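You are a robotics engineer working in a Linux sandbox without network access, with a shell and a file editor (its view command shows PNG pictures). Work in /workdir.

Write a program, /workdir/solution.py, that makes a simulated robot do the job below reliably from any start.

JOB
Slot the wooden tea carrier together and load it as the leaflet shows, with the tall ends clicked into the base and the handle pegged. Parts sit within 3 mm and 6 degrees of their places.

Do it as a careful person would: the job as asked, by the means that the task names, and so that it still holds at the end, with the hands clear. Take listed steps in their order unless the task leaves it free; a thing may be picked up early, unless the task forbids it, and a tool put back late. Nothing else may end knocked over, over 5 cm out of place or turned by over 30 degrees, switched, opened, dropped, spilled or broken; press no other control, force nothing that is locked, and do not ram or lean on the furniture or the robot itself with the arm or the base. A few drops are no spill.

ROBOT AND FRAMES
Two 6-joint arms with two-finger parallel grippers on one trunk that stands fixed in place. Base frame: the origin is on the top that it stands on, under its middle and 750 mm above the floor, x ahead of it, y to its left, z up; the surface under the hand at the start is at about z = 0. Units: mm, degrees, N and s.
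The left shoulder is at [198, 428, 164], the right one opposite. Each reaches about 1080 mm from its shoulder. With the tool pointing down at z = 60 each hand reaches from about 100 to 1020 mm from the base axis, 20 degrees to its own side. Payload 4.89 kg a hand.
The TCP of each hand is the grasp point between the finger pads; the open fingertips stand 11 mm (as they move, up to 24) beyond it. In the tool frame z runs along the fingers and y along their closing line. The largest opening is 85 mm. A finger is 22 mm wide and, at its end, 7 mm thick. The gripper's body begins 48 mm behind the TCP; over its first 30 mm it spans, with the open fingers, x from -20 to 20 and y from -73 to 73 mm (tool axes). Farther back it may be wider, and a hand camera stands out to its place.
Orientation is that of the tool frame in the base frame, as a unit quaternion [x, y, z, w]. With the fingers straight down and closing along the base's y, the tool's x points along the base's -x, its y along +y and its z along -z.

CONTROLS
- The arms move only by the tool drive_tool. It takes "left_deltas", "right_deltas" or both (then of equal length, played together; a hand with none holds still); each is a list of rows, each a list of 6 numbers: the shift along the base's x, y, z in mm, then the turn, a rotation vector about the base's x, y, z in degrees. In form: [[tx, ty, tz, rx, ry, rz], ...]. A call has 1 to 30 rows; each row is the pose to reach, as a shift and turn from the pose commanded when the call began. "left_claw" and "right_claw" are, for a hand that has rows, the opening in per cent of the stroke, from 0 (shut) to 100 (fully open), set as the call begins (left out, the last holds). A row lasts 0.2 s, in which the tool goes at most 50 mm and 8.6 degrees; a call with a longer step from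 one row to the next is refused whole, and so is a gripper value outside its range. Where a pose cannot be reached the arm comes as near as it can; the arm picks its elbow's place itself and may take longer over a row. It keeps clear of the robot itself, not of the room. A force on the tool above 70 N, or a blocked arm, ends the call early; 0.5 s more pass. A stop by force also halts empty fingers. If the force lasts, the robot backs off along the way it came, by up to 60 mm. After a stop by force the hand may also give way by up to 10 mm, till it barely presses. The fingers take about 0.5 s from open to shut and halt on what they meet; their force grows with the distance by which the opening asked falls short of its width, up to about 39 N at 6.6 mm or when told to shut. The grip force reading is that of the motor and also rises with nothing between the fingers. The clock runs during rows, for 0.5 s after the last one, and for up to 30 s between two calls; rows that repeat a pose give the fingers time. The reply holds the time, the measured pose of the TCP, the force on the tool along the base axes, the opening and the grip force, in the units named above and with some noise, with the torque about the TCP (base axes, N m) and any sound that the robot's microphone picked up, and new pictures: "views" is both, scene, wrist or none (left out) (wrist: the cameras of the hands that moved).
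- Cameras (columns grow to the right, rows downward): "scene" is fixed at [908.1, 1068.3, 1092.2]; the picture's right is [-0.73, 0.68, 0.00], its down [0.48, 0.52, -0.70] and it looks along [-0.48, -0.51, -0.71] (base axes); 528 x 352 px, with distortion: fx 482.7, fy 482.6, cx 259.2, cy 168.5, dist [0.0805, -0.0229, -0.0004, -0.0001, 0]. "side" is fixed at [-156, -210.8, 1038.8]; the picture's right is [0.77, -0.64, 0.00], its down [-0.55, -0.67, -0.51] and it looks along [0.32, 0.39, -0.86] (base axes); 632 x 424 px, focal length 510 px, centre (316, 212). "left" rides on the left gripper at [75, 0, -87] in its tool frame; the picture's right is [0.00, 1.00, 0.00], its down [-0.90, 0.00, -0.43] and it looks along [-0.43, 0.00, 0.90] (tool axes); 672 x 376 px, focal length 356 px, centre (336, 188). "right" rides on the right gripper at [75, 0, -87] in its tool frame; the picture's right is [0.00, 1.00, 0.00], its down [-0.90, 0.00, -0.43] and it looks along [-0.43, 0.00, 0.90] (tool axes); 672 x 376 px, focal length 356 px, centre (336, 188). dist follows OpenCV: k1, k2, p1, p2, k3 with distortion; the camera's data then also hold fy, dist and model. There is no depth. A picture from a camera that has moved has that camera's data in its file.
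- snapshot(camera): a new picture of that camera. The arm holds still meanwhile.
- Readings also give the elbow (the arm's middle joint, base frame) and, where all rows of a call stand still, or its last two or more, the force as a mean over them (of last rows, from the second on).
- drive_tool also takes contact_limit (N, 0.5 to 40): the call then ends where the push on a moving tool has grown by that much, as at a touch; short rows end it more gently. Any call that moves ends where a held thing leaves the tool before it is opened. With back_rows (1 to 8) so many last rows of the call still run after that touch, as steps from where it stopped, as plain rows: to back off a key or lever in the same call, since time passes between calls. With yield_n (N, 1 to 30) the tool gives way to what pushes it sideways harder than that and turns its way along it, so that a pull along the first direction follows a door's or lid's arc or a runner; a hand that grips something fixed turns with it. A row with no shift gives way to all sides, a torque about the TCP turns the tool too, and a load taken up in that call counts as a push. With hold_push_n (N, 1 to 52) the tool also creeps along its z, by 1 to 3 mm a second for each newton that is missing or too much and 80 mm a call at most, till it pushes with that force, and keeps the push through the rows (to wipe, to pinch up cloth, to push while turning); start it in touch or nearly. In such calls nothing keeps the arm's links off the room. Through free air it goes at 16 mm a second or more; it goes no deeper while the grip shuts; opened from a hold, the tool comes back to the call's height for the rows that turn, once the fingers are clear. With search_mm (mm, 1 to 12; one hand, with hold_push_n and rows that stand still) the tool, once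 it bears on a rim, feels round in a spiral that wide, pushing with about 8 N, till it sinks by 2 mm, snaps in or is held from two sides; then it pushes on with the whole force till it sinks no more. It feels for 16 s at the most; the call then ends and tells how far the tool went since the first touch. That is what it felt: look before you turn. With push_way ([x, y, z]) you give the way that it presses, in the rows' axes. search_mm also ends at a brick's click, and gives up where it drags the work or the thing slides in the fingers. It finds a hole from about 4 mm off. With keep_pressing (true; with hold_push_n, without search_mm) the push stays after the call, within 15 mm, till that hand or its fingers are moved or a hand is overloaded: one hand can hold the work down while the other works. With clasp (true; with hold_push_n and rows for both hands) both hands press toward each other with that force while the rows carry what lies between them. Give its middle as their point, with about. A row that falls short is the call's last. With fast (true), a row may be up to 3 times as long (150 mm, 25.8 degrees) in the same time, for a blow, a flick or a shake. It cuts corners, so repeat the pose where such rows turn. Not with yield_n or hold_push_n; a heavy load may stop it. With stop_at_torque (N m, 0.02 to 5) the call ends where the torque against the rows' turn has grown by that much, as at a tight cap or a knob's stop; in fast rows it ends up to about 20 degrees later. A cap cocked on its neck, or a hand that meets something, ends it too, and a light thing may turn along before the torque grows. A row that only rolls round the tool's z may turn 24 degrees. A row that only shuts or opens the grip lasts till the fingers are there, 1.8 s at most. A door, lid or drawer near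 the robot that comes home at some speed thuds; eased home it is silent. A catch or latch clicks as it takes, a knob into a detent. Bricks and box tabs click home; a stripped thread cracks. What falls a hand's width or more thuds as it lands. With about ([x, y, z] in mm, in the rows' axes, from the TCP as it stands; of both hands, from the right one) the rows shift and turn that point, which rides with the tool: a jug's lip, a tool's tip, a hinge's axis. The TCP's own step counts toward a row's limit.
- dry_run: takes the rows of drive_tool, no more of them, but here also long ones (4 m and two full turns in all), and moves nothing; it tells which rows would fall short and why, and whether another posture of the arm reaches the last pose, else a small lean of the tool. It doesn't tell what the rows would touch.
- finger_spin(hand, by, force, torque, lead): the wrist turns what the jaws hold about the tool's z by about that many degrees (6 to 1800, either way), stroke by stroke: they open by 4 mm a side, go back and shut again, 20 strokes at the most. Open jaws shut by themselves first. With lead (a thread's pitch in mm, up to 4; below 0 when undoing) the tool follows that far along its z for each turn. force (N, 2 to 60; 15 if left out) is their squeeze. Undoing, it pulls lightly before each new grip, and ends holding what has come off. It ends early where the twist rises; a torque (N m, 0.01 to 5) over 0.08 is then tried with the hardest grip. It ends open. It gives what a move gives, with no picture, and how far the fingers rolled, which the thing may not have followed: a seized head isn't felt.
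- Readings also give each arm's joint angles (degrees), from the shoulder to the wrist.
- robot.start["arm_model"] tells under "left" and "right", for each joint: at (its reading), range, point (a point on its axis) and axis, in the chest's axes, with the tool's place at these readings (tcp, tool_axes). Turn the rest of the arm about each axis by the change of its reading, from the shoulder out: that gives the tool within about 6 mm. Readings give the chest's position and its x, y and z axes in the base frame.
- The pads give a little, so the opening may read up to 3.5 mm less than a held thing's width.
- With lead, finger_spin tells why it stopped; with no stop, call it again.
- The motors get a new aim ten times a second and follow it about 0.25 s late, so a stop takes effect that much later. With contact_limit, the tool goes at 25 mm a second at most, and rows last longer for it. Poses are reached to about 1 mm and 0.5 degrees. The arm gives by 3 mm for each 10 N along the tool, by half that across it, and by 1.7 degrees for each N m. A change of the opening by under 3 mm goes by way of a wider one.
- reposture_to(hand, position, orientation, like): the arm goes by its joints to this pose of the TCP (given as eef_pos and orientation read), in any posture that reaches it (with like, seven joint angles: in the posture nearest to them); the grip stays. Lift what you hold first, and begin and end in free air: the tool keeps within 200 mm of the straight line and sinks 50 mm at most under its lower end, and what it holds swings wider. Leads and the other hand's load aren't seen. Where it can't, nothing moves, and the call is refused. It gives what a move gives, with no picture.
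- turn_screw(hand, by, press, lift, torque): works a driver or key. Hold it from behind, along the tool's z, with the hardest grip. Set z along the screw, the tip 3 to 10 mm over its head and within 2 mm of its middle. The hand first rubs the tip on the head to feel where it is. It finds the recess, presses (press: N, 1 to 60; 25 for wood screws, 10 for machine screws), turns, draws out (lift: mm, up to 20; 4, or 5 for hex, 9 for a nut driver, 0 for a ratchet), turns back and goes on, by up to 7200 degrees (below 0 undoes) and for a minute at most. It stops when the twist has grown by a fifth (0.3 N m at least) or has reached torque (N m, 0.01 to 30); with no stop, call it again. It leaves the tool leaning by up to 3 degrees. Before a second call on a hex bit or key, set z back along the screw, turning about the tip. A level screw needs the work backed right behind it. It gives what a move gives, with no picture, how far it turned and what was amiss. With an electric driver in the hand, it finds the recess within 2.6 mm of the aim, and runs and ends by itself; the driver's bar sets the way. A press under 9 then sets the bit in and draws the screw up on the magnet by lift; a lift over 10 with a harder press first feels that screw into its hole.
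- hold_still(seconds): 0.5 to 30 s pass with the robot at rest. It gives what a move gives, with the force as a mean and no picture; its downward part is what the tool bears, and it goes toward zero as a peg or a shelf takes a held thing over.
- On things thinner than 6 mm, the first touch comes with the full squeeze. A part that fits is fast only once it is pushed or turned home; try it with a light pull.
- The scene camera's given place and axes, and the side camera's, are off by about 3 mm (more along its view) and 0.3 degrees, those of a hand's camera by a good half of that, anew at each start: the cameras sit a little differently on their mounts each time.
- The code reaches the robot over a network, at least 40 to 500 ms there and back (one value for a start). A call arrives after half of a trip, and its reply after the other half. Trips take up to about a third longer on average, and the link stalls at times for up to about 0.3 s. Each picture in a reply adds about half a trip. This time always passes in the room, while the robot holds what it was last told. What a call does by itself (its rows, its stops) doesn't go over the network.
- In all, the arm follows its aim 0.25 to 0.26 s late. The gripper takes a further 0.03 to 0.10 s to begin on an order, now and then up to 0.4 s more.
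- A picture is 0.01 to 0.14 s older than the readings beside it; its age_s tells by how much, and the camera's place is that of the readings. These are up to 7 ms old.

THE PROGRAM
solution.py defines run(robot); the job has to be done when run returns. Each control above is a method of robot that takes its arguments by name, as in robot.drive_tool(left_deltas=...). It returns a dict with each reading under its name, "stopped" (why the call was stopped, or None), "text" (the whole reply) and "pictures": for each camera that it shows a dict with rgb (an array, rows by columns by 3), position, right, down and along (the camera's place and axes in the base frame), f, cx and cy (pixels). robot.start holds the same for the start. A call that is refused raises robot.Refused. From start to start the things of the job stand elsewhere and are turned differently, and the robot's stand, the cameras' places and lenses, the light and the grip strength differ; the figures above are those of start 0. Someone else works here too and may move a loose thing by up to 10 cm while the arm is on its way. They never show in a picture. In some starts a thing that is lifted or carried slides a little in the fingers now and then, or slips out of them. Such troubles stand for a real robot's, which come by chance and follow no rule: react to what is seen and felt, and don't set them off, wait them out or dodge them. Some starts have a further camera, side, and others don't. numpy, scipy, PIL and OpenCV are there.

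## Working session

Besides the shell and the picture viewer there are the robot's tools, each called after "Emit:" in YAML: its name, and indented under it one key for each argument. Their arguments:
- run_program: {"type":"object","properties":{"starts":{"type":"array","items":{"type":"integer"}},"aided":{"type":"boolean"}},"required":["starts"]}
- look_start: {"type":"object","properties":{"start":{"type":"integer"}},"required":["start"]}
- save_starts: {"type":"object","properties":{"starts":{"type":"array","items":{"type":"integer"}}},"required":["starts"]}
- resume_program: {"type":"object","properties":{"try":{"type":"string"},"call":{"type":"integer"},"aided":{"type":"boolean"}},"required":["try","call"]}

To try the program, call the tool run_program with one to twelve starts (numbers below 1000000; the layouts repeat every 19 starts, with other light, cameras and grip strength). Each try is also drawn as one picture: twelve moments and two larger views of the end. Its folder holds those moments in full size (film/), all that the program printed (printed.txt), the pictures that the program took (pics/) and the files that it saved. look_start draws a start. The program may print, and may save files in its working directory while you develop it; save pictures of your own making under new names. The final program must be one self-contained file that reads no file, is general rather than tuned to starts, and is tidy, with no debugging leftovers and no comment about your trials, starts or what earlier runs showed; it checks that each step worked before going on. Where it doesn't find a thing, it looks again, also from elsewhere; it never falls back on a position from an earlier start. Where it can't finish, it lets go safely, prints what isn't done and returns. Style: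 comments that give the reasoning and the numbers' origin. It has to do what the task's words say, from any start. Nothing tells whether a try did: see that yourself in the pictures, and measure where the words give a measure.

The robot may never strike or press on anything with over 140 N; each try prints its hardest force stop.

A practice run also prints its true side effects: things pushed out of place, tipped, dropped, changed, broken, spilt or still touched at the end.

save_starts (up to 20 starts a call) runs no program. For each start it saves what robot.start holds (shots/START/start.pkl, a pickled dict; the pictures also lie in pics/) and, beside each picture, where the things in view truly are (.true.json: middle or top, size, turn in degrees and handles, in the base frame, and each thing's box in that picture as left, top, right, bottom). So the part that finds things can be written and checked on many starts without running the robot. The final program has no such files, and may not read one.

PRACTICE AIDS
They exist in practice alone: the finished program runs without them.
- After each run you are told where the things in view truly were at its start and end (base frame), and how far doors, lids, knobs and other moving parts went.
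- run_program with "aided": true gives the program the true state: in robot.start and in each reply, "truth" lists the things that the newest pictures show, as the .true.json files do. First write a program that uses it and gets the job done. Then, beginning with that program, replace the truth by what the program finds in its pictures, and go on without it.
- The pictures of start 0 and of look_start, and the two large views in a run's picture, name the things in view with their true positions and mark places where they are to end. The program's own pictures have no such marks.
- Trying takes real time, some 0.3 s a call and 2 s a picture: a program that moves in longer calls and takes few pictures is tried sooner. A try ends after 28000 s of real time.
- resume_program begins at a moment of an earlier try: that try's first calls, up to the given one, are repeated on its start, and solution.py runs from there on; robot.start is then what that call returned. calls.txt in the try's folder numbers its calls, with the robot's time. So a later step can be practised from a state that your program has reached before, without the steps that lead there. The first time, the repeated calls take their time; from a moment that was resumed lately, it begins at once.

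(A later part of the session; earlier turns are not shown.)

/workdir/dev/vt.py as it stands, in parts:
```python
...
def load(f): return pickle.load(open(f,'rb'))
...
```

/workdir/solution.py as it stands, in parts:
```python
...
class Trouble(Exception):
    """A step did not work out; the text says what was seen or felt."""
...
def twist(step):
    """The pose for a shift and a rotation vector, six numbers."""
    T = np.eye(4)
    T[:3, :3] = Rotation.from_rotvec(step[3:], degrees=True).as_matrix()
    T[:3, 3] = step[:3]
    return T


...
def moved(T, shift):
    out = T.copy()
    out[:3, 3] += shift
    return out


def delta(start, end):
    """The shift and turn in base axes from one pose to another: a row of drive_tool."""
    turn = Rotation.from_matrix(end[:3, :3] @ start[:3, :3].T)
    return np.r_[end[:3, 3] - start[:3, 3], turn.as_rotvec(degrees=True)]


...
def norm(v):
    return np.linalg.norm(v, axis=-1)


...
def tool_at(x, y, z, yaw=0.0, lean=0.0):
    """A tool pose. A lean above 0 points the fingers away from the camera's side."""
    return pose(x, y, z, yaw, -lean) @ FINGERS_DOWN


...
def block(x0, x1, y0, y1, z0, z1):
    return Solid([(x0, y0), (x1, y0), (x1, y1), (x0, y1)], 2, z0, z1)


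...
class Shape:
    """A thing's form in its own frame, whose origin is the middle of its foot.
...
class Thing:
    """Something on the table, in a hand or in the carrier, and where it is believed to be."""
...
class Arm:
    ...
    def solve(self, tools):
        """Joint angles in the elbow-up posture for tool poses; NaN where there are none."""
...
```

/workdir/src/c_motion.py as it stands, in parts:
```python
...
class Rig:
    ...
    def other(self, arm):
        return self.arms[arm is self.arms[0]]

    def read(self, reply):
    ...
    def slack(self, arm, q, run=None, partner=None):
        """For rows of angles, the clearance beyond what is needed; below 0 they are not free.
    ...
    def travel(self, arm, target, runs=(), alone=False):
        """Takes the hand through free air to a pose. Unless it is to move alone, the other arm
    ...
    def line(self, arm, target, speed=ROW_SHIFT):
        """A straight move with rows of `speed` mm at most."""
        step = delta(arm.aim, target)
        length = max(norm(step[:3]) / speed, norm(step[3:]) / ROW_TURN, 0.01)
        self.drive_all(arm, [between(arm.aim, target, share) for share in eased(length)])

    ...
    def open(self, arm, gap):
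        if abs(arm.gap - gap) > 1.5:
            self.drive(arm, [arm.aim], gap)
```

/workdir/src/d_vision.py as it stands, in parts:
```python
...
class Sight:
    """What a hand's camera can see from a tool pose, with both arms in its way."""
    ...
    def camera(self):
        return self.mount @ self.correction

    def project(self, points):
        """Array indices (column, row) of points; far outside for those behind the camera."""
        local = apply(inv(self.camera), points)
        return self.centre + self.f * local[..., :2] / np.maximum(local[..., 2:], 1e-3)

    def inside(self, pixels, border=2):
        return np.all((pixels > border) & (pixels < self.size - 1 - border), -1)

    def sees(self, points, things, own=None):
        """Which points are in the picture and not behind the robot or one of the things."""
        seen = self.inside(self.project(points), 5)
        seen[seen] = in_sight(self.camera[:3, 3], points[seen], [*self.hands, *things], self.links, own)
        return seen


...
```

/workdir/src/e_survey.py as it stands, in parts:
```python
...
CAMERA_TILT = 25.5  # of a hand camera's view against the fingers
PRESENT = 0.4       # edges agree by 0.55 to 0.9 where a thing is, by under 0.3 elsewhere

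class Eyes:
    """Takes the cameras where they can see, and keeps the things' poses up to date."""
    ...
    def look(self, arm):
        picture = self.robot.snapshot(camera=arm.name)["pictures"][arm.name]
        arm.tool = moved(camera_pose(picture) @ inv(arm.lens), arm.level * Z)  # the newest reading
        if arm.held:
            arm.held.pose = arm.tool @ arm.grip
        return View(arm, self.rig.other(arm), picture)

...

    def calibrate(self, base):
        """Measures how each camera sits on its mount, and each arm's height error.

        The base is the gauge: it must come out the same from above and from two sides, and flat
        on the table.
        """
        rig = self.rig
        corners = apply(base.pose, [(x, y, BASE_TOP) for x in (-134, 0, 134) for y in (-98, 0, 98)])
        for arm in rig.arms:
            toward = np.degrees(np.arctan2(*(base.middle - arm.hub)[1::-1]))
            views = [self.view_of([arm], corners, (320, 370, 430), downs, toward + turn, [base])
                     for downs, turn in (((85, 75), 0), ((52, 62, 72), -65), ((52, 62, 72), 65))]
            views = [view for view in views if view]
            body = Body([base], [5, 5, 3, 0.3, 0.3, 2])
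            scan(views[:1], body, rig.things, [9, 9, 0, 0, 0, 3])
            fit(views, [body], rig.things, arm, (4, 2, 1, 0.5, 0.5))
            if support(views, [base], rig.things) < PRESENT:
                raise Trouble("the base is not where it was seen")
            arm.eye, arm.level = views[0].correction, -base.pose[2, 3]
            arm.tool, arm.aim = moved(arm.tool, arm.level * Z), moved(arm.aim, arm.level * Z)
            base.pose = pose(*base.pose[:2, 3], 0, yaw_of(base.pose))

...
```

View /workdir/v/a.png

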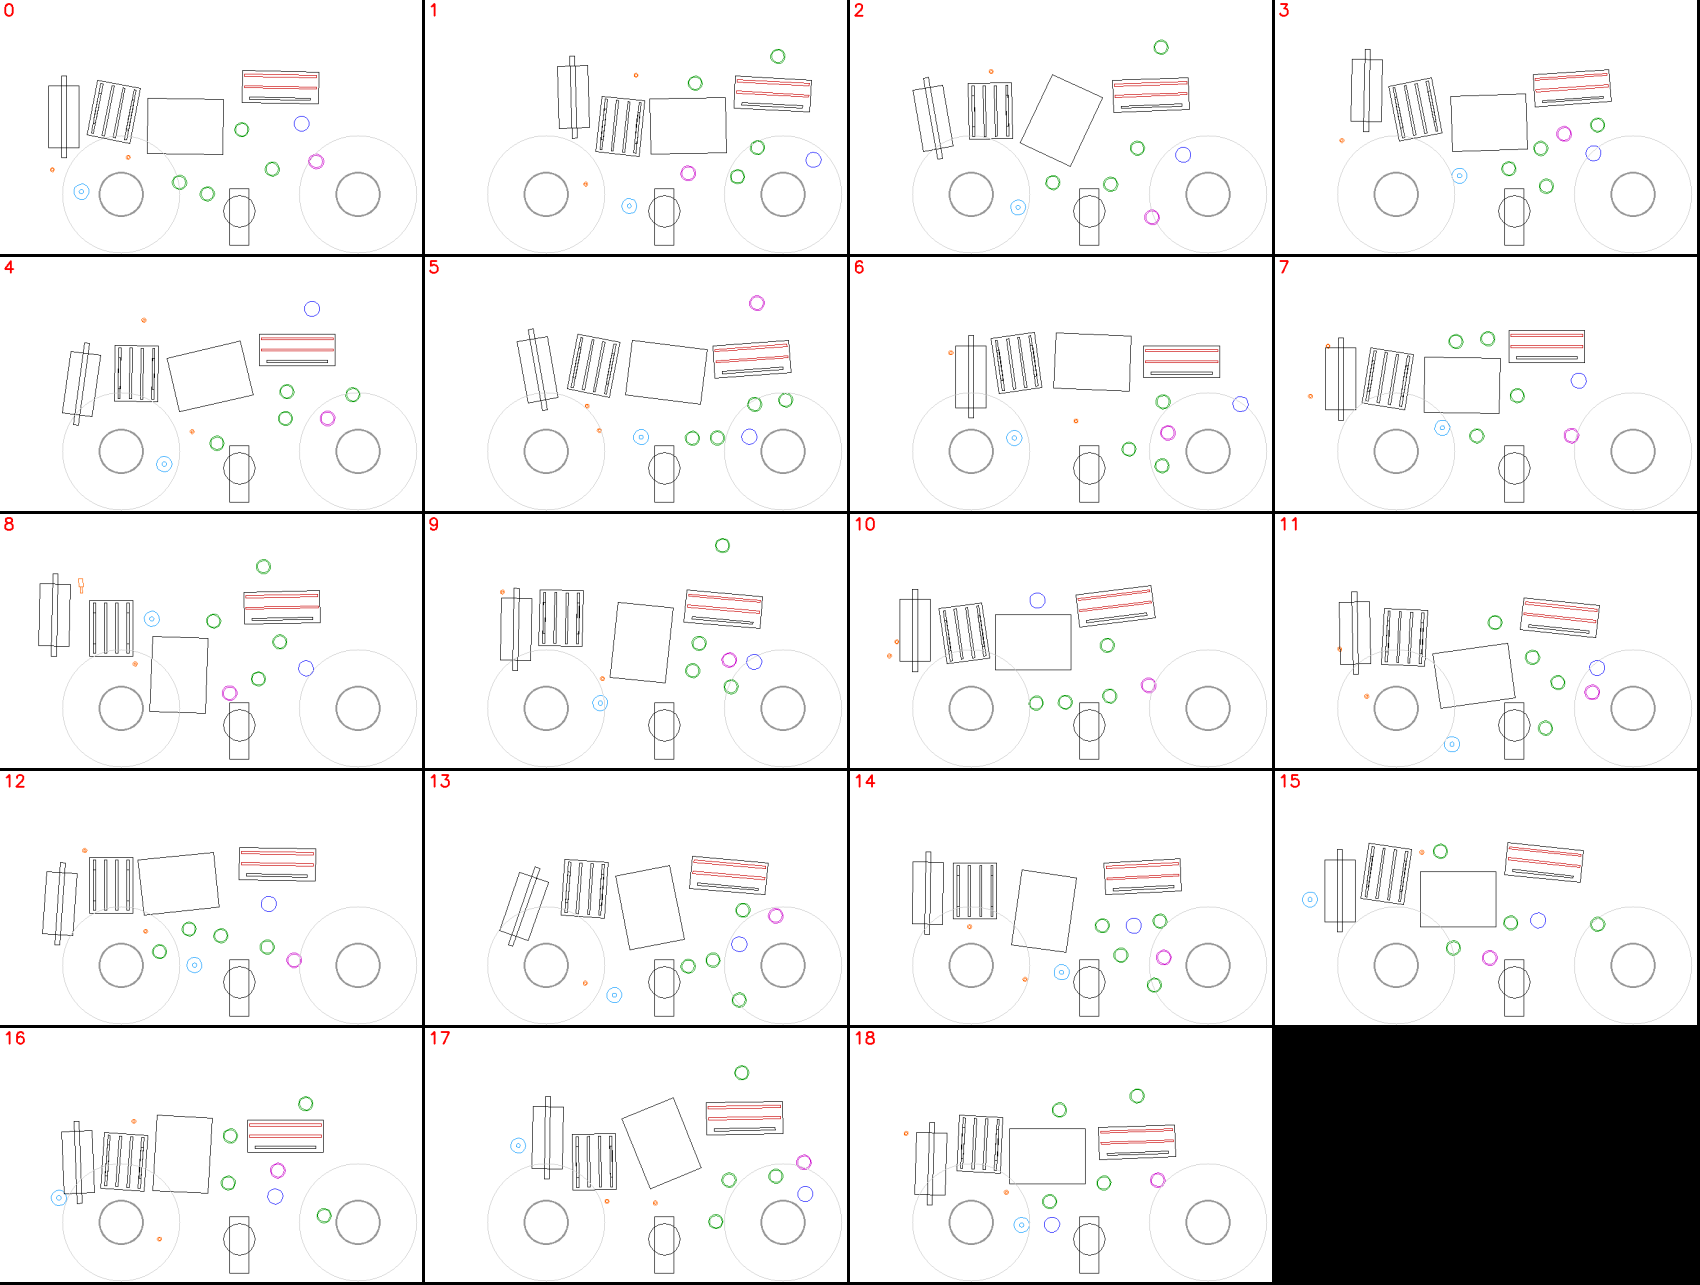

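```bash
cd /workdir && python3 - <<'EOF'
p='src/e_survey.py'; s=open(p).read()
s=s.replace('''    def calibrate(self, base):''','''    def next_survey_view(self, spots, wanted, wary):
        """Takes the picture that shows the most of the wanted table spots, and lowers their
        weights. While `wary`, the tall ends may stand anywhere, so no shoulder turns outward."""
        rig, options = self.rig, []
        for arm in rig.arms:
            tools = []
            for x, y, yaw, down in itertools.product(range(50, 501, 150), range(-550, 751, 130),
                                                     range(0, 360, 30), (90, 70)):
                tool = tool_at(0, 0, 0, yaw, 98 - down - CAMERA_TILT)
                tools.append(moved(tool, (x, y, SURVEY_HEIGHT) - (tool @ arm.lens)[:3, 3]))
            angles = arm.solve(tools)
            picture = self.robot.start["pictures"][arm.name]
            sight = Sight(arm, rig.other(arm), arm.tool, arm.q, picture)
            for tool, q in zip(tools, angles):
                if q[0] > (-45 if wary else -120):
                    sight.mount = tool @ arm.lens
                    worth = wanted * np.minimum(600 / norm(spots - sight.mount[:3, 3]), 1) ** 4
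                    worth *= sight.inside(sight.project(spots), 15) / (1 + norm(q - arm.q) / 1000)
                    options.append((worth.sum(), worth, arm, tool, q))
        options.sort(key=lambda option: -option[0])
        tried = []
        for most, worth, arm, tool, q in options[:400]:
            if tried and 0.8 * most < max(option[0] for option in tried):
                break
            if rig.slack(arm, q)[0] > 0:
                sight = Sight(arm, rig.other(arm), tool, q, self.robot.start["pictures"][arm.name])
                tried.append((worth[sight.sees(spots, KEEP_OUT)].sum(), arm, tool))
        for _, arm, tool in sorted(tried, key=lambda option: -option[0])[:8]:
            try:
                rig.travel(arm, tool, alone=True)
            except NoWay:
                continue
            view = self.look(arm)
            near = np.minimum(600 / norm(spots - view.camera[:3, 3]), 1) ** 4
            wanted *= 1 - 0.7 * near * view.sees(spots, KEEP_OUT)
            return view
        raise Trouble("no hand can get a further view of the table")

    def calibrate(self, base):''')
s=s.replace('''PRESENT = 0.4 ''','''SURVEY_HEIGHT = 520.0  # 1.5 mm a pixel, so that a peg's head is 10 pixels wide
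PRESENT = 0.4 ''')
open(p,'w').write(s)
EOF
cat > build.sh <<'EOF'
#!/bin/bash
# usage: build.sh [dev files...]
cd /workdir && cat src/*.py "$@" > solution.py && python3 -m py_compile solution.py && wc -l solution.py
EOF
chmod +x build.sh
cat > dev/fake.py <<'EOF'
class KinRobot:
    "kinematic stand-in: rows are reached exactly; pictures are blank"
    class Refused(Exception): pass
    def __init__(s,n):
        s.start=load(f'/workdir/shots/{n}/start.pkl'); s.rig=Rig(s); s.state=dict(s.start); s.calls=0; s.rows=0; s.pics=0
    def drive_tool(s,**k):
        s.calls+=1
        for a in s.rig.arms:
            rows=k.get(a.name+'_deltas')
            if rows:
                R=np.array([[0]*6]+rows); d=np.array([delta(twist(p),twist(q)) for p,q in zip(R,R[1:])])
                assert len(rows)<=30 and norm(d[:,:3]).max()<=50 and norm(d[:,3:]).max()<=8.6,(len(rows),norm(d[:,:3]).max(),norm(d[:,3:]).max())
                s.rows+=len(rows)
                T=twist(np.array(rows[-1])); T[:3,:3]=T[:3,:3]@a.aim[:3,:3]; T[:3,3]+=a.aim[:3,3]; a.aim=T
                q=a.solve(T)[0]; assert not np.isnan(q[0]),T
                s.state[a.name+'_eef_pos']=T[:3,3].tolist(); s.state[a.name+'_orientation']=Rotation.from_matrix(T[:3,:3]).as_quat(); s.state[a.name+'_joint angles']=np.insert(q,2,0)
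                if a.name+'_claw' in k: s.state[a.name+'_finger_gap']=k[a.name+'_claw']*.85
        return dict(s.state,stopped=None)
    def snapshot(s,camera):
        s.pics+=1
        a=[a for a in s.rig.arms if a.name==camera][0]; C=a.aim@a.lens
        return dict(pictures={camera:dict(s.start['pictures'][camera],right=C[:3,0],down=C[:3,1],along=C[:3,2],position=C[:3,3])})
EOF
cat > dev/s1.py <<'EOF'

import pickle, time
def run(robot):
    rig = Rig(robot); eyes = Eyes(rig)
    for arm in rig.arms:
        rig.line(arm, moved(arm.tool, (420 - arm.tool[2, 3]) * Z))
    rig.things = [Thing(Shape("unknown", [block(400, 800, -700, 900, 0, 280)]), np.eye(4))]
    spots = np.array([(x, y, 30.) for x in range(-90, 671, 40) for y in range(-590, 811, 40)])
    wanted = np.ones(len(spots)); out = []
    for k in range(9):
        t = time.time()
        v = eyes.next_survey_view(spots, wanted, True)
        print(k, v.arm.name, v.camera[:3, 3].round(), v.camera[:3, 2].round(2), 'unseen %.2f once %.2f' % ((wanted > .6).mean(), (wanted > .2).mean()), round(time.time() - t, 1))
        out.append(dict(rgb=v.rgb, arm=v.arm.name, tools=[a.tool for a in rig.arms], q=[a.q for a in rig.arms]))
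    if not hasattr(robot, 'rig'): pickle.dump(out, open('survey.pkl', 'wb'))
EOF
cat > /tmp/t5.py <<'EOF'
exec(open('/workdir/dev/vt.py').read()); exec(open('/workdir/dev/fake.py').read()); exec(open('/workdir/dev/s1.py').read())
for n in (0,1,13):
    r=KinRobot(n); run(r); print(r.calls,r.rows)
EOF
python3 /tmp/t5.py
```

```text
0 right [ 50. 100. 520.] [ 0.47  0.   -0.88] unseen 0.73 once 1.00 0.2
1 left [350. 620. 520.] [ 0.07 -0.12 -0.99] unseen 0.52 once 0.96 0.5
2 right [ 350. -290.  520.] [ 0.07 -0.12 -0.99] unseen 0.32 once 0.89 0.2
3 right [ 50. -30. 520.] [ 0.14  0.   -0.99] unseen 0.23 once 0.75 0.2
4 left [350. 490. 520.] [-0.07 -0.12 -0.99] unseen 0.16 once 0.58 0.2
5 right [ 350. -160.  520.] [ 0.12 -0.07 -0.99] unseen 0.13 once 0.44 0.3
6 left [350. 620. 520.] [-0.   -0.14 -0.99] unseen 0.11 once 0.35 0.3
7 right [ 350. -550.  520.] [-0.    0.14 -0.99] unseen 0.08 once 0.29 0.7
8 right [ 350. -160.  520.] [-0.24  0.41 -0.88] unseen 0.07 once 0.22 1.2
12 151
0 left [ 50. 100. 520.] [ 0.47 -0.   -0.88] unseen 0.72 once 1.00 0.2
1 right [ 350. -290.  520.] [ 0.07 -0.12 -0.99] unseen 0.52 once 0.94 0.2
2 left [350. 620. 520.] [-0.   -0.14 -0.99] unseen 0.29 once 0.87 0.2
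3 right [ 50. -30. 520.] [ 0.14 -0.   -0.99] unseen 0.20 once 0.73 0.2
4 left [350. 490. 520.] [-0.07 -0.12 -0.99] unseen 0.15 once 0.57 0.2
5 right [ 350. -160.  520.] [ 0.12 -0.07 -0.99] unseen 0.12 once 0.42 0.3
6 right [ 350. -550.  520.] [ 0.    0.14 -0.99] unseen 0.09 once 0.36 0.8
7 left [350. 490. 520.] [ 0.14 -0.   -0.99] unseen 0.08 once 0.29 0.9
8 left [ 50. -30. 520.] [ 0.14 -0.   -0.99] unseen 0.07 once 0.20 1.1
11 135
0 left [ 50. 230. 520.] [ 0.47 -0.   -0.88] unseen 0.73 once 1.00 0.2
1 right [ 350. -160.  520.] [ 0.14 -0.   -0.99] unseen 0.51 once 0.88 0.2
2 left [350. 620. 520.] [-0.   -0.14 -0.99] unseen 0.32 once 0.77 0.2
3 right [ 50. -30. 520.] [ 0.14 -0.   -0.99] unseen 0.21 once 0.69 0.2
4 right [ 350. -420.  520.] [ 0.07 -0.12 -0.99] unseen 0.17 once 0.54 0.2
5 left [350. 490. 520.] [-0.07 -0.12 -0.99] unseen 0.12 once 0.44 0.2
6 left [200. 100. 520.] [ 0.23 -0.41 -0.88] unseen 0.11 once 0.34 1.1
7 left [500. 490. 520.] [-0.23  0.41 -0.88] unseen 0.09 once 0.27 0.9
8 right [ 350. -550.  520.] [ 0.    0.14 -0.99] unseen 0.07 once 0.23 1.3
11 136
```

```bash
cd /workdir && python3 - <<'EOF'
p='src/e_survey.py'; s=open(p).read()
s=s.replace('''    def next_survey_view(self, spots, wanted, wary):
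        """Takes the picture that shows the most of the wanted table spots, and lowers their
        weights.''','''    def next_survey_view(self, spots, wanted, earlier, wary):
        """Takes the picture that shows the most of the wanted table spots from a new place, and
        lowers their weights.''')
s=s.replace('''                    options.append((worth.sum(), worth, arm, tool, q))''','''                    worth *= min([1] + [0.2 + norm(view.mount[:3, 3] - sight.mount[:3, 3]) / 300
                                        for view in earlier])
                    options.append((worth.sum(), worth, arm, tool, q))''')
open(p,'w').write(s)
p='dev/s1.py'; s=open(p).read()
s=s.replace("out = []","out = []; views = []").replace("wanted, True)","wanted, views, True); views.append(v)")
open(p,'w').write(s)
EOF
python3 /tmp/t5.py | tail -10; ./build.sh dev/s1.py
```

```text
0 left [ 50. 230. 520.] [ 0.47 -0.   -0.88] unseen 0.73 once 1.00 0.2
1 right [ 350. -160.  520.] [ 0.14 -0.   -0.99] unseen 0.51 once 0.88 0.2
2 left [350. 620. 520.] [-0.   -0.14 -0.99] unseen 0.32 once 0.77 0.2
3 right [ 50. -30. 520.] [ 0.14 -0.   -0.99] unseen 0.21 once 0.69 0.2
4 right [ 350. -420.  520.] [ 0.07 -0.12 -0.99] unseen 0.17 once 0.54 0.2
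5 left [500. 360. 520.] [-0.12 -0.07 -0.99] unseen 0.11 once 0.45 0.2
6 left [350. 100. 520.] [-0.24 -0.41 -0.88] unseen 0.11 once 0.36 0.4
7 left [500. 750. 520.] [-0.   -0.14 -0.99] unseen 0.09 once 0.28 0.4
8 right [  50. -290.  520.] [ 0.14 -0.   -0.99] unseen 0.07 once 0.26 0.6
11 121
1478 solution.py
```

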